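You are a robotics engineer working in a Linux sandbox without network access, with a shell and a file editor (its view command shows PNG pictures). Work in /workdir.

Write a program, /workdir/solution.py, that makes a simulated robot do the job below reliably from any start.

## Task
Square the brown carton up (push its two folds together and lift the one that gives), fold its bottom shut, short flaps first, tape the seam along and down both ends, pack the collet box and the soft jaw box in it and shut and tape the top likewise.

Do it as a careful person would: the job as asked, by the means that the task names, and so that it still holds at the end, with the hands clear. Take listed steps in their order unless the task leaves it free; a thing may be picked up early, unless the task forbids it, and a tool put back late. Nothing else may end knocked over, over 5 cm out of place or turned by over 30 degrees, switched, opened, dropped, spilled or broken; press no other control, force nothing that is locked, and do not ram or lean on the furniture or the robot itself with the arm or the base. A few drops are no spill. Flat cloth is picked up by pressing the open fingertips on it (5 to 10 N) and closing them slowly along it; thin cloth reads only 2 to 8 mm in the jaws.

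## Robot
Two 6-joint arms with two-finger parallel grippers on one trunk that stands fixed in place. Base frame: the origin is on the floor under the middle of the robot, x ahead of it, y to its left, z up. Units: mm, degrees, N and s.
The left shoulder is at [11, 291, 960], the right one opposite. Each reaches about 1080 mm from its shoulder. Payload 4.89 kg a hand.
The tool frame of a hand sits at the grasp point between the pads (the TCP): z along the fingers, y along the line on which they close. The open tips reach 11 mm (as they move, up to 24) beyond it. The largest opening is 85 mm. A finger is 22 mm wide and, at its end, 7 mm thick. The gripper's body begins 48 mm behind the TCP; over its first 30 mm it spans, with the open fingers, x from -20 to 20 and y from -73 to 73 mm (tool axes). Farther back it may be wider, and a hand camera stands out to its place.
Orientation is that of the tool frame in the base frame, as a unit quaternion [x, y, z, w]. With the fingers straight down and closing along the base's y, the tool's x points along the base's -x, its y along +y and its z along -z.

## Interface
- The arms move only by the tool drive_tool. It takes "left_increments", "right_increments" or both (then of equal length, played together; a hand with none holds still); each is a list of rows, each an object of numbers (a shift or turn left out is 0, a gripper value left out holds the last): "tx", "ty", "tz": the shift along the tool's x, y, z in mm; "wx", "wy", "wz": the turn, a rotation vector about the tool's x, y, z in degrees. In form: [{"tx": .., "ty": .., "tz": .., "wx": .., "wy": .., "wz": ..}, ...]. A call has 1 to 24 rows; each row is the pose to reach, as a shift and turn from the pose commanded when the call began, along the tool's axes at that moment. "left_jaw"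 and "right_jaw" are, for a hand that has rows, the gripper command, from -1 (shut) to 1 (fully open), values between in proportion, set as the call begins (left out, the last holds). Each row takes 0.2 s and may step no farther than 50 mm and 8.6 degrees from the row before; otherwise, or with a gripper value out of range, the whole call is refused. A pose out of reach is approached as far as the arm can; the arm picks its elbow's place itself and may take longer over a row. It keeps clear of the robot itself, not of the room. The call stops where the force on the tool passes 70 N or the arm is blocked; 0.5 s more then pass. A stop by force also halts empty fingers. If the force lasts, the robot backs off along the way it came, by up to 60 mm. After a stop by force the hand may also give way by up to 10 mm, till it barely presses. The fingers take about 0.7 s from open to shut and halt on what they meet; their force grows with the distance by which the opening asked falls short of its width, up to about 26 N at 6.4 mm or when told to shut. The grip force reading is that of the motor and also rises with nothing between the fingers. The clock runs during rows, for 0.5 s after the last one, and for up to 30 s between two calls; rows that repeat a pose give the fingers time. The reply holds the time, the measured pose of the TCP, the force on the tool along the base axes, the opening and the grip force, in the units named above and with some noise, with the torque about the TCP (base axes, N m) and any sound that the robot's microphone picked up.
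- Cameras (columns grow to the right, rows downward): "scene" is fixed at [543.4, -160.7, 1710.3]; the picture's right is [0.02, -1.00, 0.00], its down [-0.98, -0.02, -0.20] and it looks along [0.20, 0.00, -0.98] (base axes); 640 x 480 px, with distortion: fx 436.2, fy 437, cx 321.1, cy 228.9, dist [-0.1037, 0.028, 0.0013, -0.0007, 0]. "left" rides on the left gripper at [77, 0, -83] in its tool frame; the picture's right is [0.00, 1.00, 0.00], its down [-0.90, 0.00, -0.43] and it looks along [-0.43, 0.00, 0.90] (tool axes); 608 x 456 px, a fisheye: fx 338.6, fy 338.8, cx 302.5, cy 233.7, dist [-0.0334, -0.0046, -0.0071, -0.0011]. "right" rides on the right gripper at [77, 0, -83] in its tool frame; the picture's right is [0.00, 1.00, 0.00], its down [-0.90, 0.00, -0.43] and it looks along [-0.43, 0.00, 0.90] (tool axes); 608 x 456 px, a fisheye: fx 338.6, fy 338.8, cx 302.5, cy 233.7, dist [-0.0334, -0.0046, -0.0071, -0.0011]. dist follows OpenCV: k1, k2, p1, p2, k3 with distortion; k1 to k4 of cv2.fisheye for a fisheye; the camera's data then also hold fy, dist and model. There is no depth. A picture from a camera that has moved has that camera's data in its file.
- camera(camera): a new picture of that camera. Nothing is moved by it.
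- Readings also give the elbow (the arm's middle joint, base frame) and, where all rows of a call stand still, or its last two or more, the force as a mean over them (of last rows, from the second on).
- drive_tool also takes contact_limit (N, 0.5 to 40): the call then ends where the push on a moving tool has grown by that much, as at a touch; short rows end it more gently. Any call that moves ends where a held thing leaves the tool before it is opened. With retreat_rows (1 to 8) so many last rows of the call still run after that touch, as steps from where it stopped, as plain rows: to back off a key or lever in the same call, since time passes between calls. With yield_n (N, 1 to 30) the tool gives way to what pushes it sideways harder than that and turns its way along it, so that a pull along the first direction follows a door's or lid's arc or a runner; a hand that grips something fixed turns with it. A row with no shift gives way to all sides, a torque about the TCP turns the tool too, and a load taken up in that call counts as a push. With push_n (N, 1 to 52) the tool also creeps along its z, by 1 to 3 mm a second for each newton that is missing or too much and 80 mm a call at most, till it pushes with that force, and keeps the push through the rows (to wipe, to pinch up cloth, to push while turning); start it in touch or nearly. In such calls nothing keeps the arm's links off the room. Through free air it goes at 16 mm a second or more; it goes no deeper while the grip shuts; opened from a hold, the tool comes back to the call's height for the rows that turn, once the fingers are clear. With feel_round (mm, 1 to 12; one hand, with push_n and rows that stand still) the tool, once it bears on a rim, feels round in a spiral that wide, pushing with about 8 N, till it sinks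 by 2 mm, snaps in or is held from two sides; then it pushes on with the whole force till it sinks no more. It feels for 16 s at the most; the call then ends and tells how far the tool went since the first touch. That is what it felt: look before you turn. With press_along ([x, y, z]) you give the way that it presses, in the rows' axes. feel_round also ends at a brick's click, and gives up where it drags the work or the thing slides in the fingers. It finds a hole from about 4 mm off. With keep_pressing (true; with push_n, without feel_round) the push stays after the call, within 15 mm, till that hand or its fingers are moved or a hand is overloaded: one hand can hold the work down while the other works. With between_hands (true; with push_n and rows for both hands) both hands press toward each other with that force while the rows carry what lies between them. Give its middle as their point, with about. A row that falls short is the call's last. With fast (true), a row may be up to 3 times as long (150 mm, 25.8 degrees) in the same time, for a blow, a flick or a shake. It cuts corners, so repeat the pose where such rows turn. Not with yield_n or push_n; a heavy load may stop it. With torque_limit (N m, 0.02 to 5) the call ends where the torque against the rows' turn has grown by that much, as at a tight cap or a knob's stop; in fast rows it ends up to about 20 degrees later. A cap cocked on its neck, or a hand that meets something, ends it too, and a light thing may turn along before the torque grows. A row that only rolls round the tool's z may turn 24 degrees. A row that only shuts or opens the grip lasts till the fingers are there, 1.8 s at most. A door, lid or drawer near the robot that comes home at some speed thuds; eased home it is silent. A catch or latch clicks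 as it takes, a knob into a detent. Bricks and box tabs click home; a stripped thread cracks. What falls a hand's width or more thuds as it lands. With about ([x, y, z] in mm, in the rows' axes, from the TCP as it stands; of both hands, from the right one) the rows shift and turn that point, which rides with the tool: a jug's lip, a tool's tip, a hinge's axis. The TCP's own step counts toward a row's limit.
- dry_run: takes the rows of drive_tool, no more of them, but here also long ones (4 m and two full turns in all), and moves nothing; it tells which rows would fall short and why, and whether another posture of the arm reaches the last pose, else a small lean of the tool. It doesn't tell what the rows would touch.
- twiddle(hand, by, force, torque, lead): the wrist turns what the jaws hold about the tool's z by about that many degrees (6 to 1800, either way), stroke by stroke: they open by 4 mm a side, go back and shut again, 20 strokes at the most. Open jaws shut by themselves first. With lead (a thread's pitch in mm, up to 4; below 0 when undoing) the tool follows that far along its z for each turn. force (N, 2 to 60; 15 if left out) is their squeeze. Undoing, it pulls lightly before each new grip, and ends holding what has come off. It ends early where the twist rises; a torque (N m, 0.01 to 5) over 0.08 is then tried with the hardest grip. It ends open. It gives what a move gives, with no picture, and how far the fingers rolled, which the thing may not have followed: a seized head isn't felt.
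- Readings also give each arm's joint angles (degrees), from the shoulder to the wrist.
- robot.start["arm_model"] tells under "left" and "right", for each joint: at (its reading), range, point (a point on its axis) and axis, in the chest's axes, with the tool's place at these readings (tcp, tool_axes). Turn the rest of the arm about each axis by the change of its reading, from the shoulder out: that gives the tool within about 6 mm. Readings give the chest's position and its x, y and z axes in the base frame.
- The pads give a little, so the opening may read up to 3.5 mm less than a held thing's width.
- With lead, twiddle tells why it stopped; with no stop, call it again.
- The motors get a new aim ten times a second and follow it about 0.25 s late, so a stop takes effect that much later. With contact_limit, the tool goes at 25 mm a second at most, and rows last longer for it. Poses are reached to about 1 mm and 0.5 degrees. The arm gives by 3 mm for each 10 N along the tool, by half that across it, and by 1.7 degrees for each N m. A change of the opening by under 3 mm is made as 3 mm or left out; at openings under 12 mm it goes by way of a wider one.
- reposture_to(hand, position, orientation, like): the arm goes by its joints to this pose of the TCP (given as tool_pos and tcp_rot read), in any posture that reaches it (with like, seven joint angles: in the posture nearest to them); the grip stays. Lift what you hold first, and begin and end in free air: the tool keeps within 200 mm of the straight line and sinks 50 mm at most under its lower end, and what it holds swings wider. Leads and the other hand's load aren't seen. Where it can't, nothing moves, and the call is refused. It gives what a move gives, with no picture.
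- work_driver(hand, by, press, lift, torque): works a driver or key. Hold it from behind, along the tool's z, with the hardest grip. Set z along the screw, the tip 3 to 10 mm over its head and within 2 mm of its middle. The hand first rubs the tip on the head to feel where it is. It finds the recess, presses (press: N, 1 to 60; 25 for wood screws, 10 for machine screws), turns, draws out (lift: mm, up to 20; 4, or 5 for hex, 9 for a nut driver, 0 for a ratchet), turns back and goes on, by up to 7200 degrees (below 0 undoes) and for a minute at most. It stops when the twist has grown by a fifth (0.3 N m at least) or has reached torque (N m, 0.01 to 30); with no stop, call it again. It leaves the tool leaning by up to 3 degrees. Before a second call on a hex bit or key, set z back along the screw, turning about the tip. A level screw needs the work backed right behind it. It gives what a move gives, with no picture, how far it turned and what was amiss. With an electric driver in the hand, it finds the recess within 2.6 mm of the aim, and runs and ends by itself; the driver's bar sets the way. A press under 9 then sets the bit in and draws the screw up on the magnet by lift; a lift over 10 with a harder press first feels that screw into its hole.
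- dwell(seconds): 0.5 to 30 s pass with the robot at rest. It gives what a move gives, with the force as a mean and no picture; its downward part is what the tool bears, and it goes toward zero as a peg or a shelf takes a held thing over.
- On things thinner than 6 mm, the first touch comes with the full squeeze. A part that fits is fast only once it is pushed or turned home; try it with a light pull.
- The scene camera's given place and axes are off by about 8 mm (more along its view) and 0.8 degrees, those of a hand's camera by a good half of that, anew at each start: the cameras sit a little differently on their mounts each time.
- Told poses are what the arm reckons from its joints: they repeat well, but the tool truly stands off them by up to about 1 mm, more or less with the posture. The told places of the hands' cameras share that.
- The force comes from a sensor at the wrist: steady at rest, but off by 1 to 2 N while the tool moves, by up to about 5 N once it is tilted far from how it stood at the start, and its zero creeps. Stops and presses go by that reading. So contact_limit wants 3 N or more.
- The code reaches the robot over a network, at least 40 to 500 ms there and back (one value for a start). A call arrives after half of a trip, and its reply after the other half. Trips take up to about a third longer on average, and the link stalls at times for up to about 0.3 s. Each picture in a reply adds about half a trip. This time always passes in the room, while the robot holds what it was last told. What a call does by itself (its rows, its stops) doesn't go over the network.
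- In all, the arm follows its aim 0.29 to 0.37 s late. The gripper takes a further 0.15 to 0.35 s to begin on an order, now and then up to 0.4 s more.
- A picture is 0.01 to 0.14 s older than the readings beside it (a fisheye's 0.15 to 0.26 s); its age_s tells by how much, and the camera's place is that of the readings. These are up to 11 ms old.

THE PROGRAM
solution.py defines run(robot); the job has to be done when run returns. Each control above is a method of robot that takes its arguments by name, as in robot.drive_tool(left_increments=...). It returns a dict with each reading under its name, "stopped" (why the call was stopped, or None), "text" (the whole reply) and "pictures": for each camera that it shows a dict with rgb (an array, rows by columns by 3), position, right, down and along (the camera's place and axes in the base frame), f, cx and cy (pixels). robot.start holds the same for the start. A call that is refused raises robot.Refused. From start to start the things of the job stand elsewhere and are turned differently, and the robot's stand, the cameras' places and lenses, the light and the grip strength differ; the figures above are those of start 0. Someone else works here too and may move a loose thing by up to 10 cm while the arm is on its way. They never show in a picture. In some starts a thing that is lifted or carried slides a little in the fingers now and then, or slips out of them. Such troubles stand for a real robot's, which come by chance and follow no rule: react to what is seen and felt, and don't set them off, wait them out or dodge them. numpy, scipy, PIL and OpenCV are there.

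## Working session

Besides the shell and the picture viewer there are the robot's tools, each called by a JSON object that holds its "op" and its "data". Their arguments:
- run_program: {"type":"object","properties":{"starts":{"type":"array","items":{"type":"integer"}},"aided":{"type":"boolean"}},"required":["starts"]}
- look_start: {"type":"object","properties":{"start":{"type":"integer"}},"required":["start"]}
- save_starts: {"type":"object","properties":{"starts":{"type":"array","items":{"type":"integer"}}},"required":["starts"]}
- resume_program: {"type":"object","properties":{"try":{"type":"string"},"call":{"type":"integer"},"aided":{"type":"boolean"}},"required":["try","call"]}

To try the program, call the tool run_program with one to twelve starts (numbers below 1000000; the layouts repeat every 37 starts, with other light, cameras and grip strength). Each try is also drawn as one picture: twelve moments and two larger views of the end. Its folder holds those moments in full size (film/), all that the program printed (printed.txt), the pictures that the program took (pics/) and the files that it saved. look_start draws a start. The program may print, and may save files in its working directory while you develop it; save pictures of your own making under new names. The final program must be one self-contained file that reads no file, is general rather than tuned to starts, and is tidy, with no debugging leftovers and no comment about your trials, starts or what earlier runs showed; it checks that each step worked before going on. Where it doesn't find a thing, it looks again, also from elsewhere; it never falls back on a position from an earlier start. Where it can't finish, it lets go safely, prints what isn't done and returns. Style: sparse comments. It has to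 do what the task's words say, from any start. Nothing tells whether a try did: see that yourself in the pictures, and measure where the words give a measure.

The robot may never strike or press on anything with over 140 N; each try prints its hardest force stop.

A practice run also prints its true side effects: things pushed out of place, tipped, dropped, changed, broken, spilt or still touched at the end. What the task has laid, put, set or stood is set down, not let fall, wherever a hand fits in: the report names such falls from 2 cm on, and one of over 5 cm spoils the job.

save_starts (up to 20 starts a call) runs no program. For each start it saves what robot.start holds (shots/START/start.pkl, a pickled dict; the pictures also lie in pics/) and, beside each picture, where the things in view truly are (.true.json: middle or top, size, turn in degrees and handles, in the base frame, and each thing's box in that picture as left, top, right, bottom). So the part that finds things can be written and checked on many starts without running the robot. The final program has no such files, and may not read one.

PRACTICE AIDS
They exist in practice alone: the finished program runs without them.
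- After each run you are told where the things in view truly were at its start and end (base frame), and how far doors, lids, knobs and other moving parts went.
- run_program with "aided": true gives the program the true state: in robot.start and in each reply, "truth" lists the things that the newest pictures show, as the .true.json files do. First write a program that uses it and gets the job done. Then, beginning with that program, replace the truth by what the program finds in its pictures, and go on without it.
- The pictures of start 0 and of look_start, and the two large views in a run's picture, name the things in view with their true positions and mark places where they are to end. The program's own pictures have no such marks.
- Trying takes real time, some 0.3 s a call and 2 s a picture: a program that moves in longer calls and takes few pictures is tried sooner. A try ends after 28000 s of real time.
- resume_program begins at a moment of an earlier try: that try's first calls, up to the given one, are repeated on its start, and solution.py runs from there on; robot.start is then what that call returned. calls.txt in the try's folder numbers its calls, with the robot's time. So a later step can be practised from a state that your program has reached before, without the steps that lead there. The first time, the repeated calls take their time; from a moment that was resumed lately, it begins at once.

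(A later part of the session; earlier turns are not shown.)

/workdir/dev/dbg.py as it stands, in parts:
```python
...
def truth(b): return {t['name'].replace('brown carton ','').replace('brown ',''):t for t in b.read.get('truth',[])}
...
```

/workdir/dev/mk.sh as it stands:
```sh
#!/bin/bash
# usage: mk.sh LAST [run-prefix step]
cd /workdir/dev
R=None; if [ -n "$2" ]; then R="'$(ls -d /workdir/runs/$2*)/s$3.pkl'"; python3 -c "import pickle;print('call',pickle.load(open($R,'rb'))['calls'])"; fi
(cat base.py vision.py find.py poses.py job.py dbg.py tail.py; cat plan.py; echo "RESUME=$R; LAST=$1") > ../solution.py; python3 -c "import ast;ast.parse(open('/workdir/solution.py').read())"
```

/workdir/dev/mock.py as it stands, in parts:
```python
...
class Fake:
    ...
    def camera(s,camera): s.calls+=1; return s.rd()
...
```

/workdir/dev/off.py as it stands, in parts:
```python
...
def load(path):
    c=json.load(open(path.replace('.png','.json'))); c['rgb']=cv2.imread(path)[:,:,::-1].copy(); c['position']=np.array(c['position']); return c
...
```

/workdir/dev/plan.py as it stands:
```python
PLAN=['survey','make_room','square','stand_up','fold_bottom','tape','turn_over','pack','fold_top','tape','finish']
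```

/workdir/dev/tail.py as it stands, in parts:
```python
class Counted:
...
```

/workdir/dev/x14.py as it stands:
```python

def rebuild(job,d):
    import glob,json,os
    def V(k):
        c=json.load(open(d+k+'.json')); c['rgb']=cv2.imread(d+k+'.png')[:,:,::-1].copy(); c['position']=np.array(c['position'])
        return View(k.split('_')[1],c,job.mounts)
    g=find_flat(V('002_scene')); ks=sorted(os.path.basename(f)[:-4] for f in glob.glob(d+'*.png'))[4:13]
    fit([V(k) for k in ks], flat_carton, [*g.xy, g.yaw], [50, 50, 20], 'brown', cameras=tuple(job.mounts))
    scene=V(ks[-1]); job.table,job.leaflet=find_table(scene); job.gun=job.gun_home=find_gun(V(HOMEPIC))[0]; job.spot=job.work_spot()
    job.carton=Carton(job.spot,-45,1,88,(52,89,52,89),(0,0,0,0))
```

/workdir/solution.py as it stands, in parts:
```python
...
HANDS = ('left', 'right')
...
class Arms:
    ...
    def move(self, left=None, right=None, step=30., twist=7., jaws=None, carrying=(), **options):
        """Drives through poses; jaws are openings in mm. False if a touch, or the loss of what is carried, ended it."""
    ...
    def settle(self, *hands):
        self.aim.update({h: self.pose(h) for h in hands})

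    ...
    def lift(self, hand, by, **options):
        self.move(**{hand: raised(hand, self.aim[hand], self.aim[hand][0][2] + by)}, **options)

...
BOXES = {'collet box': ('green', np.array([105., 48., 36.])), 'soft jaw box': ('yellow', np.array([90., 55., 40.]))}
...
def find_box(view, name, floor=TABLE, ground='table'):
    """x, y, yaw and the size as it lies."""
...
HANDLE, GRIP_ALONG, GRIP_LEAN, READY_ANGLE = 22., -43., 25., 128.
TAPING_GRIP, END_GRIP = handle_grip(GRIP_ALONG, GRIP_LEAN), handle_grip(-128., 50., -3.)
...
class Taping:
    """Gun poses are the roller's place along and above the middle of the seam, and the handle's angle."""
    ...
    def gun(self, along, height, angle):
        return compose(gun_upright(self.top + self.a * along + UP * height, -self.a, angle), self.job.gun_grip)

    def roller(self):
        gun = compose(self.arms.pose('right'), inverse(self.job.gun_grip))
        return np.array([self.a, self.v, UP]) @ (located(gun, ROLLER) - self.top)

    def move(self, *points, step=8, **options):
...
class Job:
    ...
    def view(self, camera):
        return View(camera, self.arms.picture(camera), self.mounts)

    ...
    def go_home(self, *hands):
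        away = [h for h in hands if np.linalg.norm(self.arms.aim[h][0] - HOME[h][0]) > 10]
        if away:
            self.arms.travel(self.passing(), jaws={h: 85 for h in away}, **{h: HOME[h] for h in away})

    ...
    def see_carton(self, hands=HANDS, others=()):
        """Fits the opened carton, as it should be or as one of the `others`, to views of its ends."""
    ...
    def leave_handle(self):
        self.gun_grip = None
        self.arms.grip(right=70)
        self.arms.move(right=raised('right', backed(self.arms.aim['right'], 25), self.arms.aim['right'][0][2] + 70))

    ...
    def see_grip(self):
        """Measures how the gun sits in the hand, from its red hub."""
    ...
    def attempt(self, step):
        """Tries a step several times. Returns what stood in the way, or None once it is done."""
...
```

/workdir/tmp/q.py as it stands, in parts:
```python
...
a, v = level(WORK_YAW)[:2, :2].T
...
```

View /workdir/tmp/ver0.png

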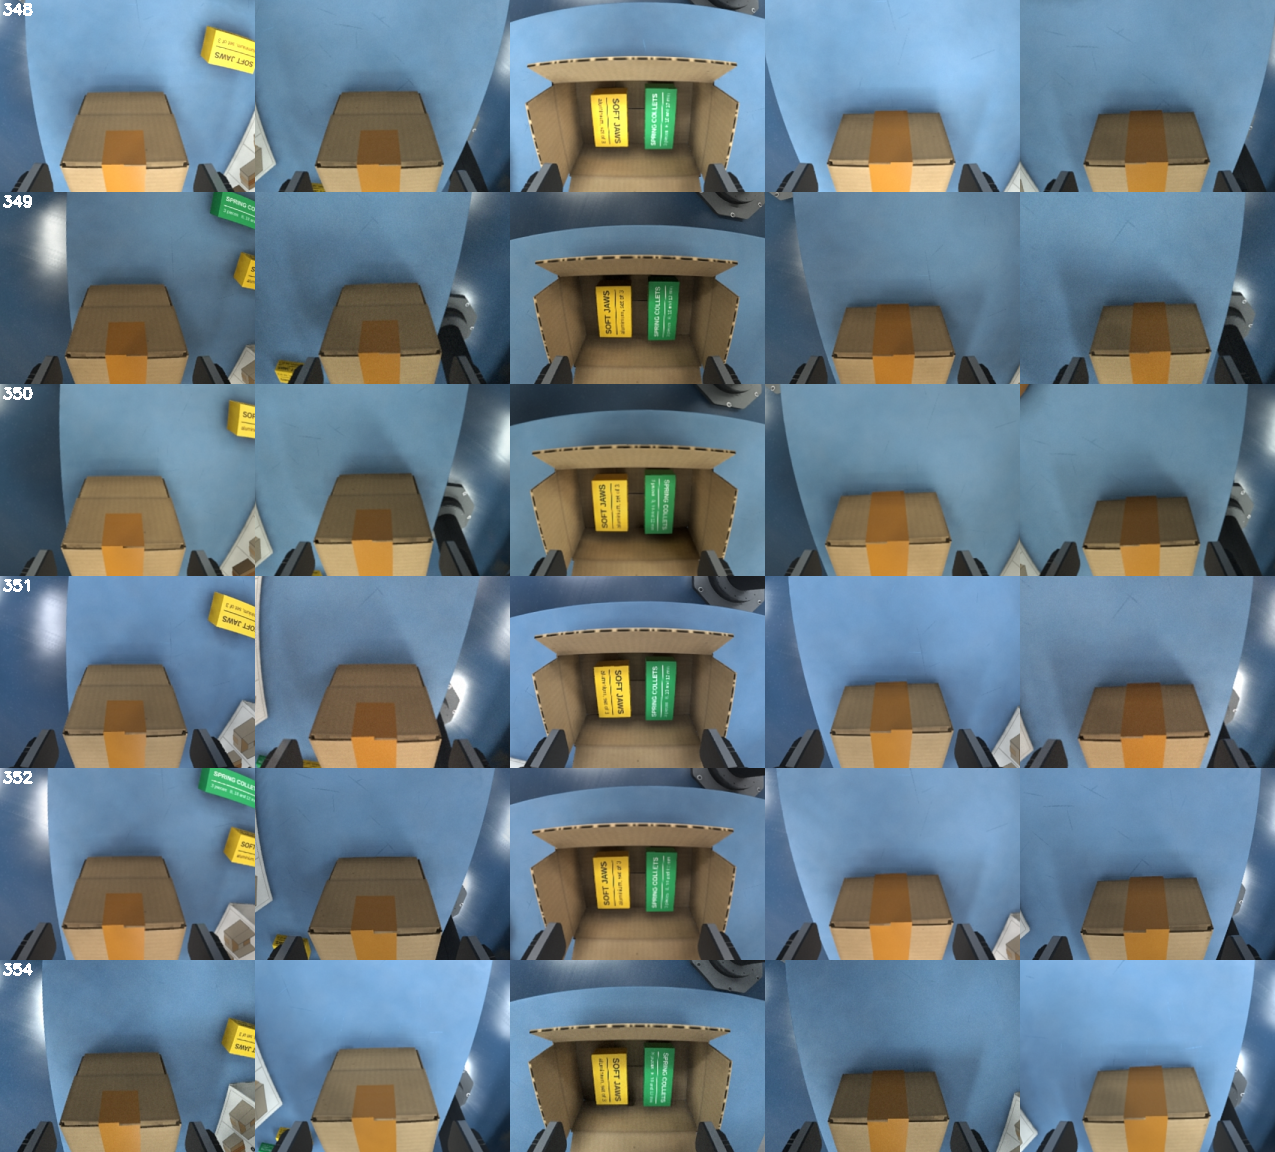

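View /workdir/tmp/ver1.png

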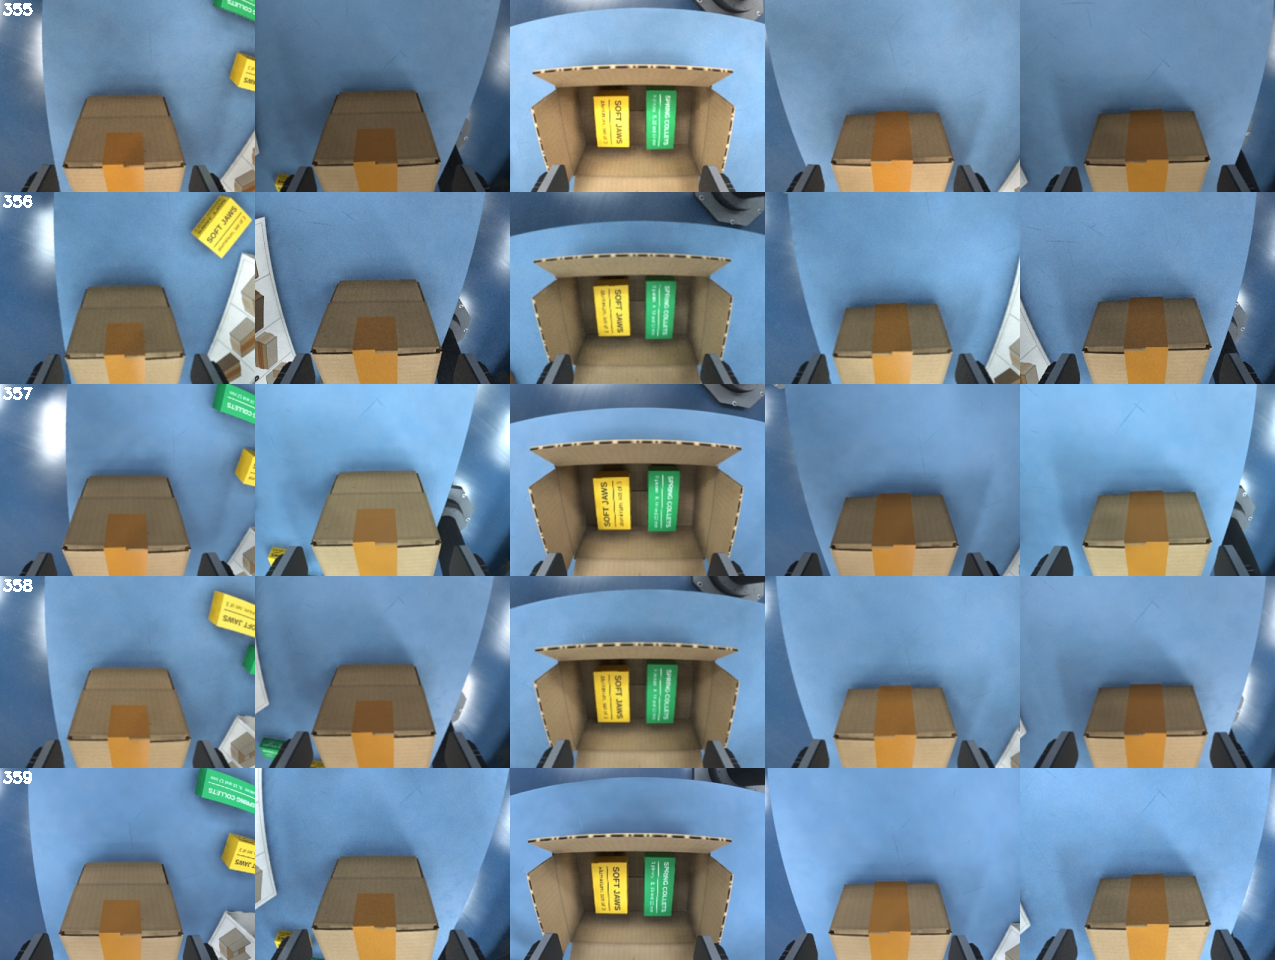

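```bash
cd /workdir; ls runs/073_start353/pics | grep png | tr '\n' ' '; cat > dev/x17.py <<'E'

HOMEPIC='184_right'
def run(robot):
    robot=Counted(robot,0); job=Job(robot); rebuild(job,'/workdir/runs/073_start353/pics/'); arms=job.arms
    job.carton=job.carton._replace(upper=(90,90,90,90)); job.go_home(*HANDS)
    scene=job.view('scene')
    for name in BOXES: job.boxes[name]=find_box(scene,name)
    job.see_carton()
    for step in (job.turn_over,job.pack,job.fold_top,job.tape,job.finish): print(job.attempt(step))
E
cd dev; ./mk.sh 11; cat x14.py x17.py >> ../solution.py
```

```text
000_left.png 000_right.png 000_scene.png 002_scene.png 006_left.png 010_left.png 013_left.png 017_left.png 022_right.png 026_right.png 030_right.png 034_right.png 038_scene.png 039_scene.png 043_left.png 061_left.png 064_left.png 079_left.png 084_right.png 096_right.png 113_left.png 114_right.png 127_left.png 128_right.png 142_left.png 143_right.png 156_left.png 157_right.png 168_left.png 169_right.png 179_left.png 180_right.png 184_right.png 193_right.png 196_left.png 201_right.png 203_right.png 214_right.png 219_right.png 238_left.png 239_right.png 248_scene.png 252_left.png 253_right.png 262_scene.png 266_left.png 267_right.png 276_scene.png 280_left.png 281_right.png 290_scene.png 294_left.png 295_right.png 306_right.png 316_right.png 324_right.png 
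```

{"op": "resume_program", "data": {"try": "073_start353", "call": 201, "aided": true}}

```text
start 353: the program ran to its end; ended at 1040 s after 243 calls; force stops 0; side effects: none; picture: runs/074_start353/film.png
truly, at the start (base frame, mm): brown carton middle [718.0, -131.0, 742.0], turned -45.0 degrees; collet box middle [503.0, 51.0, 758.0], turned 139.0 degrees; brown carton inside top [686.0, -162.0, 813.0], turned -45.0 degrees; soft jaw box middle [669.0, 106.0, 760.0], turned 47.0 degrees; brown carton back bottom flap middle [756.0, -291.0, 751.0], turned to 0.0 degrees (shut 90.0, open 0.0); brown carton front bottom flap middle [657.0, -192.0, 742.0], turned to 0.0 degrees (shut 90.0, open 0.0); brown carton back wall middle [817.0, -230.0, 751.0], turned to 178.0 degrees (shut 90.0, open 0.0); brown carton left bottom flap middle [638.0, -168.0, 748.0], turned to 0.0 degrees (shut 90.0, open 0.0); brown carton left top flap middle [755.0, -51.0, 748.0], turned to 0.0 degrees (shut 90.0, open 0.0); brown carton left wall middle [696.0, -110.0, 748.0], turned to 2.0 degrees (shut 90.0, open 0.0); brown carton front top flap middle [779.0, -70.0, 742.0], turned to 0.0 degrees (shut 90.0, open 0.0); brown carton back top flap middle [878.0, -169.0, 751.0], turned to 0.0 degrees (shut 90.0, open 0.0); red tape gun middle [1004.0, -376.0, 769.0], turned 55.0 degrees
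truly, at the end (base frame, mm): brown carton middle [700.0, -32.0, 792.0], turned -46.0 degrees
truly, parts that move: brown carton back bottom flap turns from 90 (shut) to 0 (open) degrees: 0 at the start, 0 to 90.4 on the way, 90 at the end; brown carton front bottom flap turns from 90 (shut) to 0 (open) degrees: 0 at the start, 0 to 90.4 on the way, 90 at the end; brown carton back wall turns from 90 (shut) to 0 (open) degrees: 178 at the start, 45 to 178 on the way, 91.8 at the end; brown carton left bottom flap turns from 90 (shut) to 0 (open) degrees: 0 at the start, 0 to 154.5 on the way, 89.7 at the end; brown carton left top flap turns from 90 (shut) to 0 (open) degrees: 0 at the start, 0 to 116.2 on the way, 89.9 at the end; brown carton left wall turns from 90 (shut) to 0 (open) degrees: 2 at the start, 2 to 135 on the way, 88.2 at the end; brown carton front top flap turns from 90 (shut) to 0 (open) degrees: 0 at the start, -48.9 to 90.3 on the way, 90.2 at the end; brown carton back top flap turns from 90 (shut) to 0 (open) degrees: 0 at the start, -41.8 to 90.3 on the way, 90.1 at the end
None
None
None
None
None
```

```bash
cd /workdir; grep -E "gun|TROUBLE|STOP|dragged|MSG" runs/074_start353/log.txt | cut -c1-220 | head -30; grep -E "^carton" runs/074_start353/log.txt | head -3 | cut -c1-200
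```

```text
gun t469 n11 (array([ 958.1, -369.3,  135.8]), 'roll and tail') [958.0, -370.0, 789.0] 135.0 
gun t497 n20 (array([1044.8, -301.5,  109.1]), 'side') [1046.0, -300.0, 769.0] 109.0 
  dragged True off 0.5 17 z [ 0.3  0.1 -0.9] t509 L [-0.5  0.1  0.1] R [-0.5  2.9 10.3] lbf=92 lw=88 c=[607, -149, 861] y=-36 t=90
  STOP t 510.4 stopped in row 2 (right hand): the held thing left the tool; the comma
gun t516 n28 (array([1006.1, -373.9,   57.4]), 'side') [1007.0, -374.0, 769.0] 57.0 
  STOP t 537.2 stopped in row 3 (right hand): the held thing left the tool; the comma
  STOP t 624.6 stopped in row 3 (right hand): the held thing left the tool; the comma
  STOP t 626.9 stopped in row 3 (right hand): the held thing left the tool; the comma
gun t905 n186 (array([1006.2, -374.2,   57.4]), 'side') [1007.0, -374.0, 769.0] 57.0 
  STOP t 962.3 stopped in row 3 (left hand): the held thing left the tool; the comman
  MSG t 993.6 heard snap
gun t1034 n242 (array([1008.5, -369.9,   58.1]), 'side') [1010.0, -370.0, 769.0] 58.0 
carton t462 n8 1 [651.9 -92.4 -36.1  89.6  92.5  90.   89.6  90. ] 113 0.09 | true [651.  -92.5] lbf=92 lw=88 c=[607, -149, 861] y=-36 t=90
carton t545 n42 1 [652.7 -78.7 -71.7  88.7  90.2  90.   89.6  90. ] 113 0.03 | true [651.5 -78.5] lbf=92 lw=88 c=[583, -99, 861] y=-71 t=90
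carton t576 n55 2 [652.5 -78.5 -72.4  91.6   4.   -0.2   1.9   1.4] 120 0.02 | true [651.5 -78. ] lw=88 c=[651, -76, 885] y=-72 t=180
```

View /workdir/runs/074_start353/film.png

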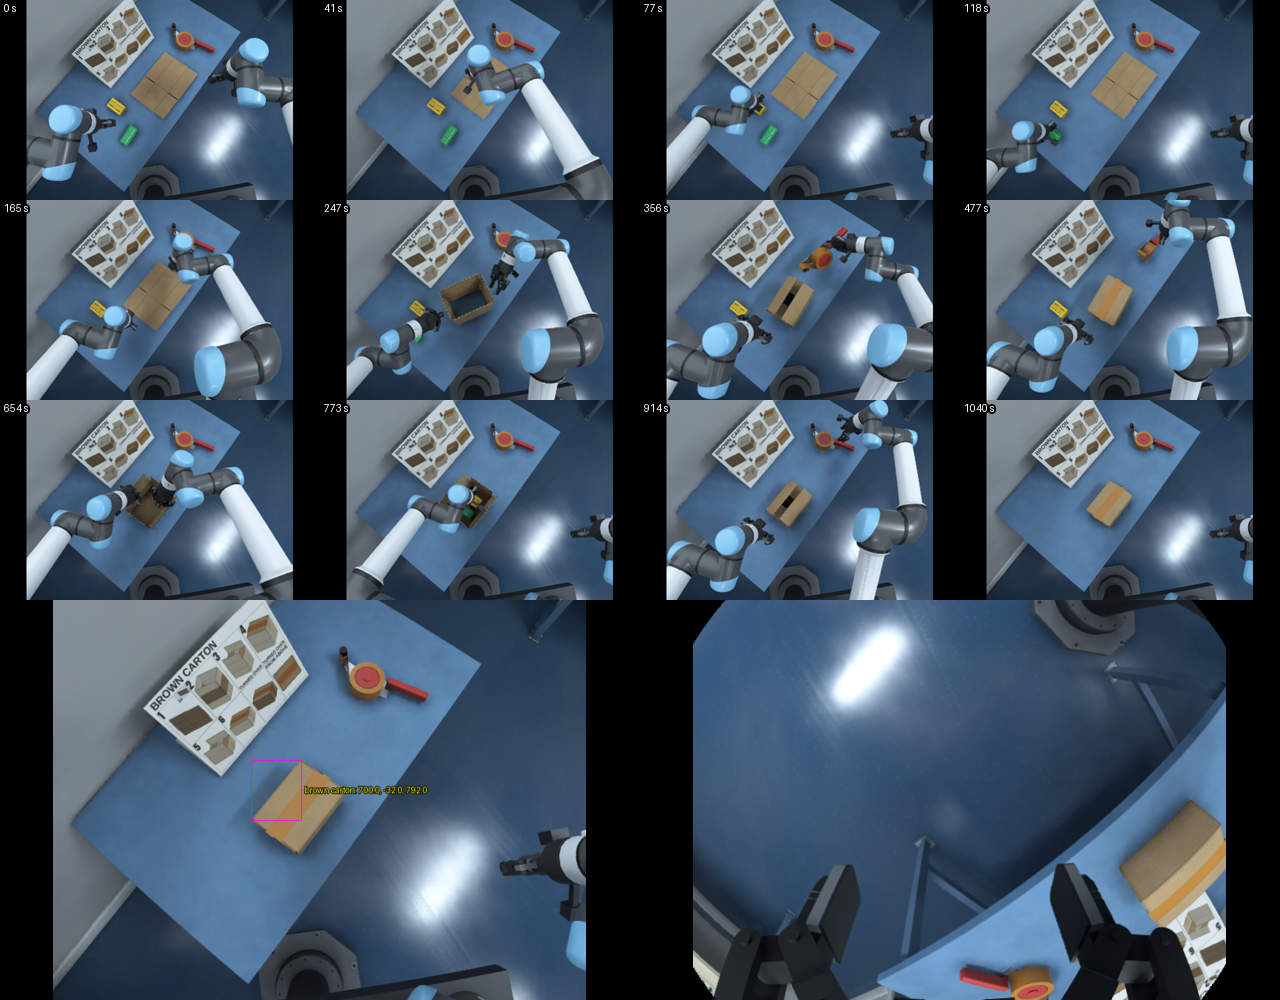

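```bash
cd /workdir; cat > dev/x18.py <<'E'

HOMEPIC='184_right'
def run(robot):
    print(robot.start['text'][:900])
    print([ (t['name'],t.get('centre'),t.get('yaw'),t.get('tilt')) for t in robot.start.get('truth',[]) if t['name'] in ('red tape gun','brown carton')])
    robot.camera(camera='scene'); robot.camera(camera='right'); robot.camera(camera='left')
E
cd dev; ./mk.sh 11; cat x14.py x18.py >> ../solution.py
```

```text
(no output)
```

{"op": "resume_program", "data": {"try": "073_start353", "call": 194, "aided": true}}

```text
start 353: the program ran to its end; ended at 429 s after 3 calls; force stops 0; side effects: spares carton back bottom is still touched; picture: runs/075_start353/film.png
truly, at the start (base frame, mm): brown carton middle [718.0, -131.0, 742.0], turned -45.0 degrees; collet box middle [503.0, 51.0, 758.0], turned 139.0 degrees; brown carton inside top [686.0, -162.0, 813.0], turned -45.0 degrees; soft jaw box middle [669.0, 106.0, 760.0], turned 47.0 degrees; brown carton back bottom flap middle [756.0, -291.0, 751.0], turned to 0.0 degrees (shut 90.0, open 0.0); brown carton front bottom flap middle [657.0, -192.0, 742.0], turned to 0.0 degrees (shut 90.0, open 0.0); brown carton back wall middle [817.0, -230.0, 751.0], turned to 178.0 degrees (shut 90.0, open 0.0); brown carton left bottom flap middle [638.0, -168.0, 748.0], turned to 0.0 degrees (shut 90.0, open 0.0); brown carton left top flap middle [755.0, -51.0, 748.0], turned to 0.0 degrees (shut 90.0, open 0.0); brown carton left wall middle [696.0, -110.0, 748.0], turned to 2.0 degrees (shut 90.0, open 0.0); brown carton front top flap middle [779.0, -70.0, 742.0], turned to 0.0 degrees (shut 90.0, open 0.0); brown carton back top flap middle [878.0, -169.0, 751.0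], turned to 0.0 degrees (shut 90.0, open 0.0); red tape gun middle [1004.0, -376.0, 769.0], turned 55.0 degrees
truly, at the end (base frame, mm): brown carton middle [607.0, -149.0, 861.0], turned -36.0 degrees; collet box middle [537.0, 247.0, 758.0], turned -135.0 degrees; brown carton inside top [649.0, -91.0, 906.0], turned -36.0 degrees; soft jaw box middle [667.0, 205.0, 760.0], turned -135.0 degrees; brown carton back bottom flap middle [675.0, -65.0, 912.0], turned to 90.3 degrees (shut 90.0, open 0.0); brown carton left bottom flap middle [597.0, -54.0, 907.0], turned to 92.5 degrees (shut 90.0, open 0.0); brown carton back wall middle [696.0, -36.0, 861.0], turned to 91.9 degrees (shut 90.0, open 0.0); brown carton front bottom flap middle [628.0, -120.0, 912.0], turned to 90.3 degrees (shut 90.0, open 0.0); brown carton left wall middle [569.0, -32.0, 861.0], turned to 88.1 degrees (shut 90.0, open 0.0); brown carton right bottom flap middle [705.0, -131.0, 908.0], turned to 90.0 degrees (shut 90.0, open 0.0); brown carton back top flap middle [696.0, -36.0, 775.0], turned to 0.6 degrees (shut 90.0, open 0.0); brown carton right wall middle [733.0, -153.0, 861.0], turned to 88.1 degrees (shut 90.0, open 0.0); brown carton left top flap middle [569.0, -32.0, 779.0], turned to 0.0 degrees (shut 90.0, open 0.0); brown carton front top flap middle [607.0, -149.0, 775.0], turned to 0.7 degrees (shut 90.0, open 0.0); brown carton right top flap middle [733.0, -153.0, 779.0], turned to -0.0 degrees (shut 90.0, open 0.0); red tape gun middle [958.0, -370.0, 789.0], turned 135.0 degrees
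truly, parts that move: brown carton back bottom flap turns from 90 (shut) to 0 (open) degrees: 0 at the start, 0 to 90.4 on the way, 90.3 at the end; brown carton front bottom flap turns from 90 (shut) to 0 (open) degrees: 0 at the start, 0 to 90.4 on the way, 90.3 at the end; brown carton back wall turns from 90 (shut) to 0 (open) degrees: 178 at the start, 45 to 178 on the way, 91.9 at the end; brown carton left bottom flap turns from 90 (shut) to 0 (open) degrees: 0 at the start, 0 to 154.5 on the way, 92.5 at the end; brown carton left top flap turns from 90 (shut) to 0 (open) degrees: 0 at the start, 0 to 0 on the way, 0 at the end; brown carton left wall turns from 90 (shut) to 0 (open) degrees: 2 at the start, 2 to 135 on the way, 88.1 at the end; brown carton front top flap turns from 90 (shut) to 0 (open) degrees: 0 at the start, 0 to 0.9 on the way, 0.7 at the end; brown carton back top flap turns from 90 (shut) to 0 (open) degrees: 0 at the start, -0.2 to 0.9 on the way, 0.6 at the end
clock: 429.0
left_tool_pos: [660.4, -17.7, 939.3]
left_tcp_rot: [0.847, 0.407, -0.309, 0.149]
left_force: [0.5, -1.1, 3.6]
left_wrist_torque: [0.2, -0.06, -0.11]
left_width: 0.0
left_gripper_force: 21.8
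left_joint angles: [14.3, 42.2, 0.0, 65.2, 88.3, 54.0, -120.7]
left_elbow: [335.0, 342.9, 1274.9]
right_tool_pos: [933.9, -315.2, 1086.0]
right_tcp_rot: [-0.207, 0.808, 0.46, 0.305]
right_force: [1.3, 1.1, -1.1]
right_wrist_torque: [0.16, 0.06, 0.12]
right_width: 0.0
right_gripper_force: 25.7
right_joint angles: [-17.1, 47.3, 0.0, 53.8, 106.1, 23.1, -42.6]
right_elbow: [360.8, -504.9, 1248.0]
left joints allow a turn about the tool's z of: [50.0, -290.0]
right joints allow a turn about the tool's z of: [220.0, -130.0]
chest position: [0.0, -0.0, 960.0]
chest axes: [[1.0, 0.0, 0.0], [0.0, 1.0, 0.0], [0.0, 0.0, 1.0]]
stopped in row 18 (right hand): the held thing left the tool; the commande
[('brown carton', [607.0, -149.0, 861.0], -36.0, 90), ('red tape gun', [958.0, -370.0, 789.0], 135.0, 90)]
```

```bash
cd /workdir; cat > tmp/seq.py <<'E'
import sys,glob,os,re,json,cv2,numpy as np
tiles=[]
for run in sys.argv[1:]:
  for d in sorted(glob.glob(f'/workdir/runs/{run}_*')):
    P=sorted((int(os.path.basename(f).split('_')[0]),os.path.basename(f).split('_')[1][:-4],f) for f in glob.glob(d+'/pics/*.png'))
    P=[p for p in P if p[0]>0 and p[1]!='scene']
    ev=[];i=0
    while i<len(P):
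        if i+1<len(P) and P[i][1]=='left' and P[i+1][1]=='right' and P[i+1][0]==P[i][0]+1: ev.append(('p',P[i][2])); i+=2
        elif P[i][1]=='right':
            al=json.load(open(P[i][2][:-4]+'.json'))['along']
            ev.append(('g' if al[2]<-.85 else 'r',P[i][2])); i+=1
        else: ev.append(('l',P[i][2])); i+=1
    s=''.join(e[0] for e in ev); k=s.index('p')
    t=re.sub(r'p[pl]+p',' ',s[k:])
    print(d.split('/')[-1].replace('start',''),t,end=' | ')
  print()
E
python3 tmp/seq.py 055 065 066 069 073
```

```text
055_300  grlrrrr grlrrrrpg | 055_301  ggrlrrrr grlrrrrpgg | 055_302  ggrlrrrr grlrppggrlrrrrpgg | 055_303  grlrrrr grlrrrrpg | 055_304  grlrrrr grlrrrrpg | 055_305  grlrrrr ggggrlrrrrpgg | 055_306  ggrlrrrr grlrrrrpgg | 055_307  grlrrrr grggrlrrrrpg | 055_308  ggrlrrrr grlrrrrpgg | 055_309  ggrlrppggrlrrrr grlrrrrpgg | 055_310  grlrrrr ggrlrrrrpg | 055_311  grlrrrr grlrrrrpg | 
065_312  ggrlrrrr grlrrrrpgg | 065_313  grlrrrr grlrrrrpg | 065_314  ggrlrrrr grlrrrrpgg | 065_315  gggrlrrrr grlrrrrpg | 065_316  grlrrrr grlrrrrpg | 065_317  ggrlrrrr grlrrrrpgg | 065_318  grlrrrr lrpgrlrrrrpg | 065_319  ggrlrrrr grlrrrrpgg | 065_320  ggrlrrrr grgrlrrrrpgg | 065_321  ggrlrrrr grlrrrrpgg | 065_322  grlrrrr grlrrrrpg | 065_323  ggrlrrrr grlrrrrpgg | 
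066_324  ggrlrrrr grlrppggggrlrrrrpgg | 066_325  lrpgrlrrrr grlrrrrpg | 066_326  ggrlrrrr grlrrrrpgg | 066_327  ggrgrlrrrr gggrlrrrrpggg | 066_328  gggggrlrrrr grlrrrrpgg | 066_329 pplr ggrlrrppgggrlrrrr grlrrrrpgggg | 066_330  grlrrrr ggrgpgpgpgpggpgpgpgpg | 066_331  ggrlrrrr grlrrrrpg | 066_332  ggrlrrrr grlrrrrpgg | 066_333  grlrrrr g | 066_334  ggrlrrrr grlrrrrpgg | 066_335  grlrrrr grlrrrrpg | 
069_336  grlrrrr ggrlrrrrpg | 069_337  ggrlrrrr grlrrrrpgg | 069_338  ggglllgggllpglllgggpglllgggpglllgggpglllgggglllgggpglllgggpglllgggpglllgggpglllglllggg | 069_339  ggrlrppggggrgrgrlrrrr ggrlrrrrpgg | 069_340  grlrrrr grlrrrrpg | 069_341  grlrrrr grlrrrrpg | 069_342  grlrrrr grlrrrrpg | 069_343  ggrlrrrr grlrrrrpgg | 069_344  grlrrrr gggggggrlrrrrpg | 069_345  ggrlrrrr grlrrrrpgg | 069_346  ggrlrrrr grlrrrrpgg | 069_347  ggggggggggpggggggggggpggggggggggpggggggggggpgggggggggpgpgpgpg | 
073_348  grggrlrrrr grlrrrrpg | 073_349  ggrlrrrr grlrrrrpgg | 073_350  grlrrrr ggggrlrrrrpgg | 073_351  ggrlrrrr grlrrrrpgg | 073_352  grlrrrr grlrrrrpg | 073_353  grlrrrr ggg | 073_354  ggrlrrrr grlrrrrpgg | 073_355  grlrrrr grlrrrrpg | 073_356  ggrlrrrr grlrrrrpgg | 073_357  ggrlrrrr grlrrrrpgg | 073_358  ggrlrrrr grlrrrrpgg | 073_359  grlrrrr gggrlrrrrpg | 
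```

```bash
cd /workdir; cat > tmp/seq2.py <<'E'
import sys,glob,os,re,json,cv2,numpy as np
rows=[]
for name in sys.argv[1:]:
    d=glob.glob('/workdir/runs/'+name.replace('_','_start'))[0]
    P=sorted((int(os.path.basename(f).split('_')[0]),os.path.basename(f).split('_')[1][:-4],f) for f in glob.glob(d+'/pics/*.png'))
    P=[p for p in P if p[0]>0 and p[1]!='scene']
    ev=[];i=0
    while i<len(P):
        if i+1<len(P) and P[i][1]=='left' and P[i+1][1]=='right' and P[i+1][0]==P[i][0]+1: ev.append(('p',P[i][2])); i+=2
        elif P[i][1]=='right':
            al=json.load(open(P[i][2][:-4]+'.json'))['along']
            ev.append(('g' if al[2]<-.85 else 'r',P[i][2])); i+=1
        else: ev.append(('l',P[i][2])); i+=1
    s=''.join(e[0] for e in ev); k=s.index('lrrrrp')
    j=s.index('g',k); b=s.rindex('g',0,k)
    ims=[cv2.resize(cv2.imread(ev[i][1]),(200,150),interpolation=cv2.INTER_AREA) for i in (b,j,j+1,j+2)]
    row=np.hstack(ims); cv2.putText(row,name,(2,14),0,.5,(255,255,255),2); rows.append(row)
n=len(rows)//2
cv2.imwrite('/workdir/tmp/a.png',np.hstack([np.vstack(rows[:n]),np.vstack(rows[n:])]))
E
python3 tmp/seq2.py 055_305 055_310 066_327 066_330 069_336 069_344 073_350 073_359
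```

```text
(no output)
```

View /workdir/tmp/a.png

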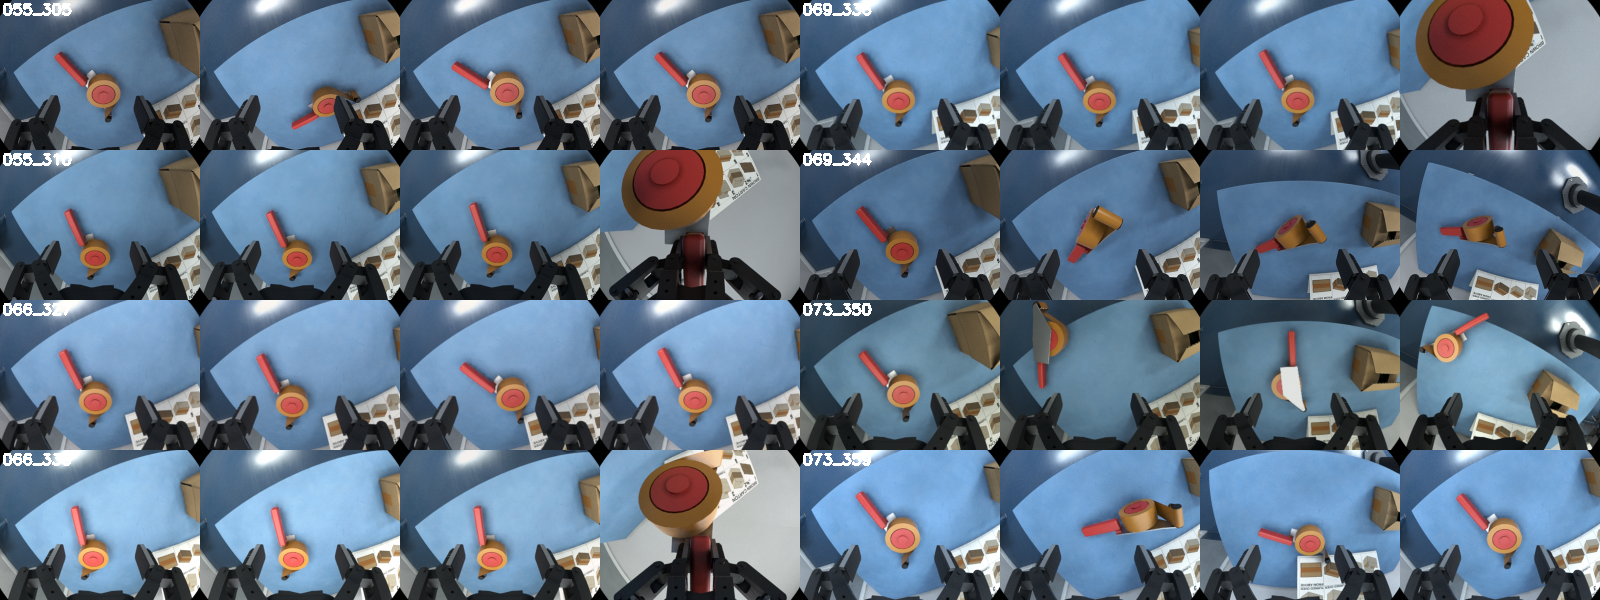

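```bash
cd /workdir; cat > tmp/seq3.py <<'E'
import sys,glob,os,re,json,cv2,numpy as np
for name in sys.argv[1:]:
    d=glob.glob('/workdir/runs/'+name.replace('_','_start'))[0]
    P=sorted((int(os.path.basename(f).split('_')[0]),os.path.basename(f).split('_')[1][:-4],f) for f in glob.glob(d+'/pics/*.png'))
    P=[p for p in P if p[0]>0]
    C=[l.split() for l in open(d+'/calls.txt')]
    cams=[i for i,c in enumerate(C) if c[3]=='camera']
    assert len(cams)==len(P),(len(cams),len(P))
    s=''.join('s' if p[1]=='scene' else 'l' if p[1]=='left' else 'g' if json.load(open(p[2][:-4]+'.json'))['along'][2]<-.85 else 'r' for p in P)
    for m in re.finditer('lrrrrl',s):
        a,b=cams[m.end()-2],cams[m.end()-1]
        print(name,C[b-9][0],' '.join(f"{float(C[i][1])-float(C[i-1][1]):.1f}" for i in range(b-11,b)))
E
python3 tmp/seq3.py 055_305 069_344 073_350 073_353 073_359 066_329 066_327 073_352 069_340
```

```text
055_305 182 1.1 1.4 2.9 4.6 1.6 3.5 2.1 1.5 5.5 2.3 1.1
055_305 419 3.1 4.6 1.6 5.5 1.1 2.5 1.9 1.3 5.6 5.1 1.1
069_344 187 1.2 1.0 1.5 3.0 4.4 1.7 1.4 2.2 1.5 5.6 1.2
069_344 435 3.1 4.6 1.6 5.7 1.7 3.0 2.1 1.4 5.6 5.6 1.2
073_350 177 1.4 1.7 1.4 1.6 3.2 5.2 1.8 2.4 1.6 5.8 1.4
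073_350 436 3.2 4.9 1.7 6.8 3.2 2.5 2.2 1.6 5.8 5.3 1.3
073_353 191 1.1 1.4 1.2 1.3 2.9 5.0 1.5 2.2 1.3 5.2 1.1
073_359 194 1.4 1.2 1.0 1.4 3.0 4.6 1.6 3.1 1.4 5.2 1.1
073_359 436 3.0 4.5 1.6 5.7 2.8 2.6 3.0 1.4 5.6 5.2 1.2
066_329 283 4.6 1.9 5.7 2.4 2.7 2.8 1.6 5.7 5.7 1.4 1.3
066_329 489 1.2 1.5 3.1 4.6 1.7 3.6 2.2 1.5 5.7 2.5 1.2
066_327 227 4.3 1.7 5.6 2.1 2.7 2.3 1.5 5.7 5.7 1.0 1.2
066_327 457 1.2 1.5 3.3 4.8 1.7 3.7 2.3 1.4 5.7 2.5 1.2
073_352 201 2.9 4.3 1.5 5.8 2.1 2.4 2.5 1.5 5.5 4.9 1.1
073_352 410 2.9 4.6 1.5 5.5 1.8 2.5 2.0 1.4 5.5 4.7 1.1
069_340 205 3.0 4.3 1.6 5.6 2.0 2.5 3.0 1.4 5.6 5.3 1.2
069_340 417 3.0 4.5 1.5 5.8 1.5 2.6 2.2 1.4 5.5 5.2 1.1
```

```bash
cd /workdir; cat > dev/x18.py <<'E'

HOMEPIC='184_right'
def drop_in_leave(job,K):
    arms=job.arms; job.gun_grip=TAPING_GRIP; job.see_grip()
    t=Taping(job); t.angle=56; t.hold=arms.aim['left']
    x, _, height = t.roller(); x-=30
    way=[(x,height,56),(x,45,56),(0,45,75),(220,45,READY_ANGLE)]
    rows=arms.rows({'right':[t.gun(*p) for p in way]},45,8)['right']
    arms.move(left=t.hold,right=rows[:K],step=50,twist=8.5)
    arms.move(left=t.hold,right=rows[K:],step=50,twist=8.5,jaws={'right':30},carrying=['right'])
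    arms.settle(*HANDS); arms.lift('left',35,step=10); job.leave_handle()
    return len(rows)
def run(robot):
    robot=Counted(robot,0); job=Job(robot); rebuild(job,'/workdir/runs/073_start353/pics/'); arms=job.arms
    ks=open('/workdir/tmp/k.txt').read().split(); open('/workdir/tmp/k.txt','w').write(' '.join(ks[1:])); K=int(ks[0])
    n=drop_in_leave(job,K); job.go_home(*HANDS); job.view('scene')
    T=truth(arms); print(K,n,[(k,T[k]['centre'],T[k].get('yaw'),T[k].get('tilt')) for k in ('red tape gun','carton') if k in T])
E
cd dev; ./mk.sh 11; cat x14.py x18.py >> ../solution.py; echo 2 4 6 8 10 > ../tmp/k.txt
```

```text
(no output)
```

{"op": "resume_program", "data": {"try": "073_start353", "call": 193, "aided": true}}

```text
start 353: the program ran to its end; ended at 443 s after 8 calls; force stops 0; side effects: none; picture: runs/076_start353/film.png
truly, at the start (base frame, mm): brown carton middle [718.0, -131.0, 742.0], turned -45.0 degrees; collet box middle [503.0, 51.0, 758.0], turned 139.0 degrees; brown carton inside top [686.0, -162.0, 813.0], turned -45.0 degrees; soft jaw box middle [669.0, 106.0, 760.0], turned 47.0 degrees; brown carton back bottom flap middle [756.0, -291.0, 751.0], turned to 0.0 degrees (shut 90.0, open 0.0); brown carton front bottom flap middle [657.0, -192.0, 742.0], turned to 0.0 degrees (shut 90.0, open 0.0); brown carton back wall middle [817.0, -230.0, 751.0], turned to 178.0 degrees (shut 90.0, open 0.0); brown carton left bottom flap middle [638.0, -168.0, 748.0], turned to 0.0 degrees (shut 90.0, open 0.0); brown carton left top flap middle [755.0, -51.0, 748.0], turned to 0.0 degrees (shut 90.0, open 0.0); brown carton left wall middle [696.0, -110.0, 748.0], turned to 2.0 degrees (shut 90.0, open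 0.0); brown carton front top flap middle [779.0, -70.0, 742.0], turned to 0.0 degrees (shut 90.0, open 0.0); brown carton back top flap middle [878.0, -169.0, 751.0], turned to 0.0 degrees (shut 90.0, open 0.0); red tape gun middle [1004.0, -376.0, 769.0], turned 55.0 degrees
truly, at the end (base frame, mm): brown carton middle [607.0, -149.0, 861.0], turned -36.0 degrees; collet box middle [537.0, 247.0, 758.0], turned -135.0 degrees; brown carton inside top [649.0, -91.0, 906.0], turned -36.0 degrees; soft jaw box middle [667.0, 205.0, 760.0], turned -135.0 degrees
truly, parts that move: brown carton back bottom flap turns from 90 (shut) to 0 (open) degrees: 0 at the start, 0 to 90.4 on the way, 90.3 at the end; brown carton front bottom flap turns from 90 (shut) to 0 (open) degrees: 0 at the start, 0 to 90.4 on the way, 90.3 at the end; brown carton back wall turns from 90 (shut) to 0 (open) degrees: 178 at the start, 45 to 178 on the way, 91.9 at the end; brown carton left bottom flap turns from 90 (shut) to 0 (open) degrees: 0 at the start, 0 to 154.5 on the way, 92.5 at the end; brown carton left top flap turns from 90 (shut) to 0 (open) degrees: 0 at the start, 0 to 0 on the way, 0 at the end; brown carton left wall turns from 90 (shut) to 0 (open) degrees: 2 at the start, 2 to 135 on the way, 88.1 at the end; brown carton front top flap turns from 90 (shut) to 0 (open) degrees: 0 at the start, 0 to 0.9 on the way, 0.7 at the end; brown carton back top flap turns from 90 (shut) to 0 (open) degrees: 0 at the start, -0.2 to 0.9 on the way, 0.6 at the end
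2 18 [('carton', [607.0, -149.0, 861.0], -36.0, 90)]
```

View /workdir/runs/076_start353/film.png

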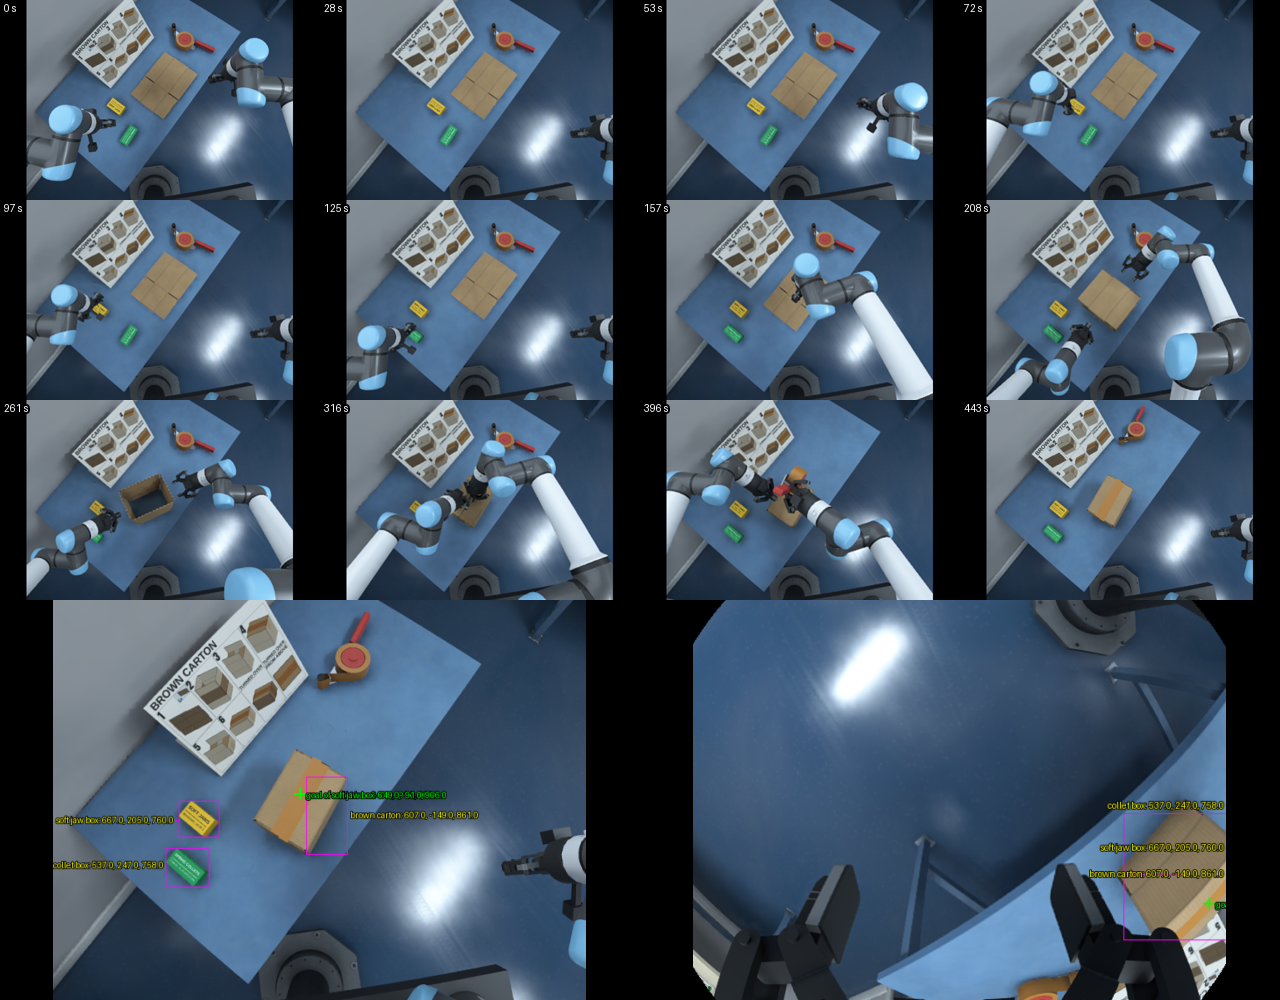

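{"op": "resume_program", "data": {"try": "073_start353", "call": 193, "aided": true}}

```text
start 353: the program ran to its end; ended at 443 s after 8 calls; force stops 0; side effects: none; picture: runs/077_start353/film.png
truly, at the start (base frame, mm): brown carton middle [718.0, -131.0, 742.0], turned -45.0 degrees; collet box middle [503.0, 51.0, 758.0], turned 139.0 degrees; brown carton inside top [686.0, -162.0, 813.0], turned -45.0 degrees; soft jaw box middle [669.0, 106.0, 760.0], turned 47.0 degrees; brown carton back bottom flap middle [756.0, -291.0, 751.0], turned to 0.0 degrees (shut 90.0, open 0.0); brown carton front bottom flap middle [657.0, -192.0, 742.0], turned to 0.0 degrees (shut 90.0, open 0.0); brown carton back wall middle [817.0, -230.0, 751.0], turned to 178.0 degrees (shut 90.0, open 0.0); brown carton left bottom flap middle [638.0, -168.0, 748.0], turned to 0.0 degrees (shut 90.0, open 0.0); brown carton left top flap middle [755.0, -51.0, 748.0], turned to 0.0 degrees (shut 90.0, open 0.0); brown carton left wall middle [696.0, -110.0, 748.0], turned to 2.0 degrees (shut 90.0, open 0.0); brown carton front top flap middle [779.0, -70.0, 742.0], turned to 0.0 degrees (shut 90.0, open 0.0); brown carton back top flap middle [878.0, -169.0, 751.0], turned to 0.0 degrees (shut 90.0, open 0.0); red tape gun middle [1004.0, -376.0, 769.0], turned 55.0 degrees
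truly, at the end (base frame, mm): brown carton middle [607.0, -149.0, 861.0], turned -36.0 degrees; collet box middle [537.0, 247.0, 758.0], turned -135.0 degrees; brown carton inside top [649.0, -91.0, 906.0], turned -36.0 degrees; soft jaw box middle [667.0, 205.0, 760.0], turned -135.0 degrees
truly, parts that move: brown carton back bottom flap turns from 90 (shut) to 0 (open) degrees: 0 at the start, 0 to 90.3 on the way, 90.3 at the end; brown carton front bottom flap turns from 90 (shut) to 0 (open) degrees: 0 at the start, 0 to 90.3 on the way, 90.3 at the end; brown carton back wall turns from 90 (shut) to 0 (open) degrees: 178 at the start, 91.9 to 178 on the way, 91.9 at the end; brown carton left bottom flap turns from 90 (shut) to 0 (open) degrees: 0 at the start, 0 to 92.5 on the way, 92.5 at the end; brown carton left top flap turns from 90 (shut) to 0 (open) degrees: 0 at the start, 0 to 0 on the way, 0 at the end; brown carton left wall turns from 90 (shut) to 0 (open) degrees: 2 at the start, 2 to 88.1 on the way, 88.1 at the end; brown carton front top flap turns from 90 (shut) to 0 (open) degrees: 0 at the start, 0 to 0.8 on the way, 0.7 at the end; brown carton back top flap turns from 90 (shut) to 0 (open) degrees: 0 at the start, 0 to 0.6 on the way, 0.6 at the end
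4 18 [('carton', [607.0, -149.0, 861.0], -36.0, 90)]
```

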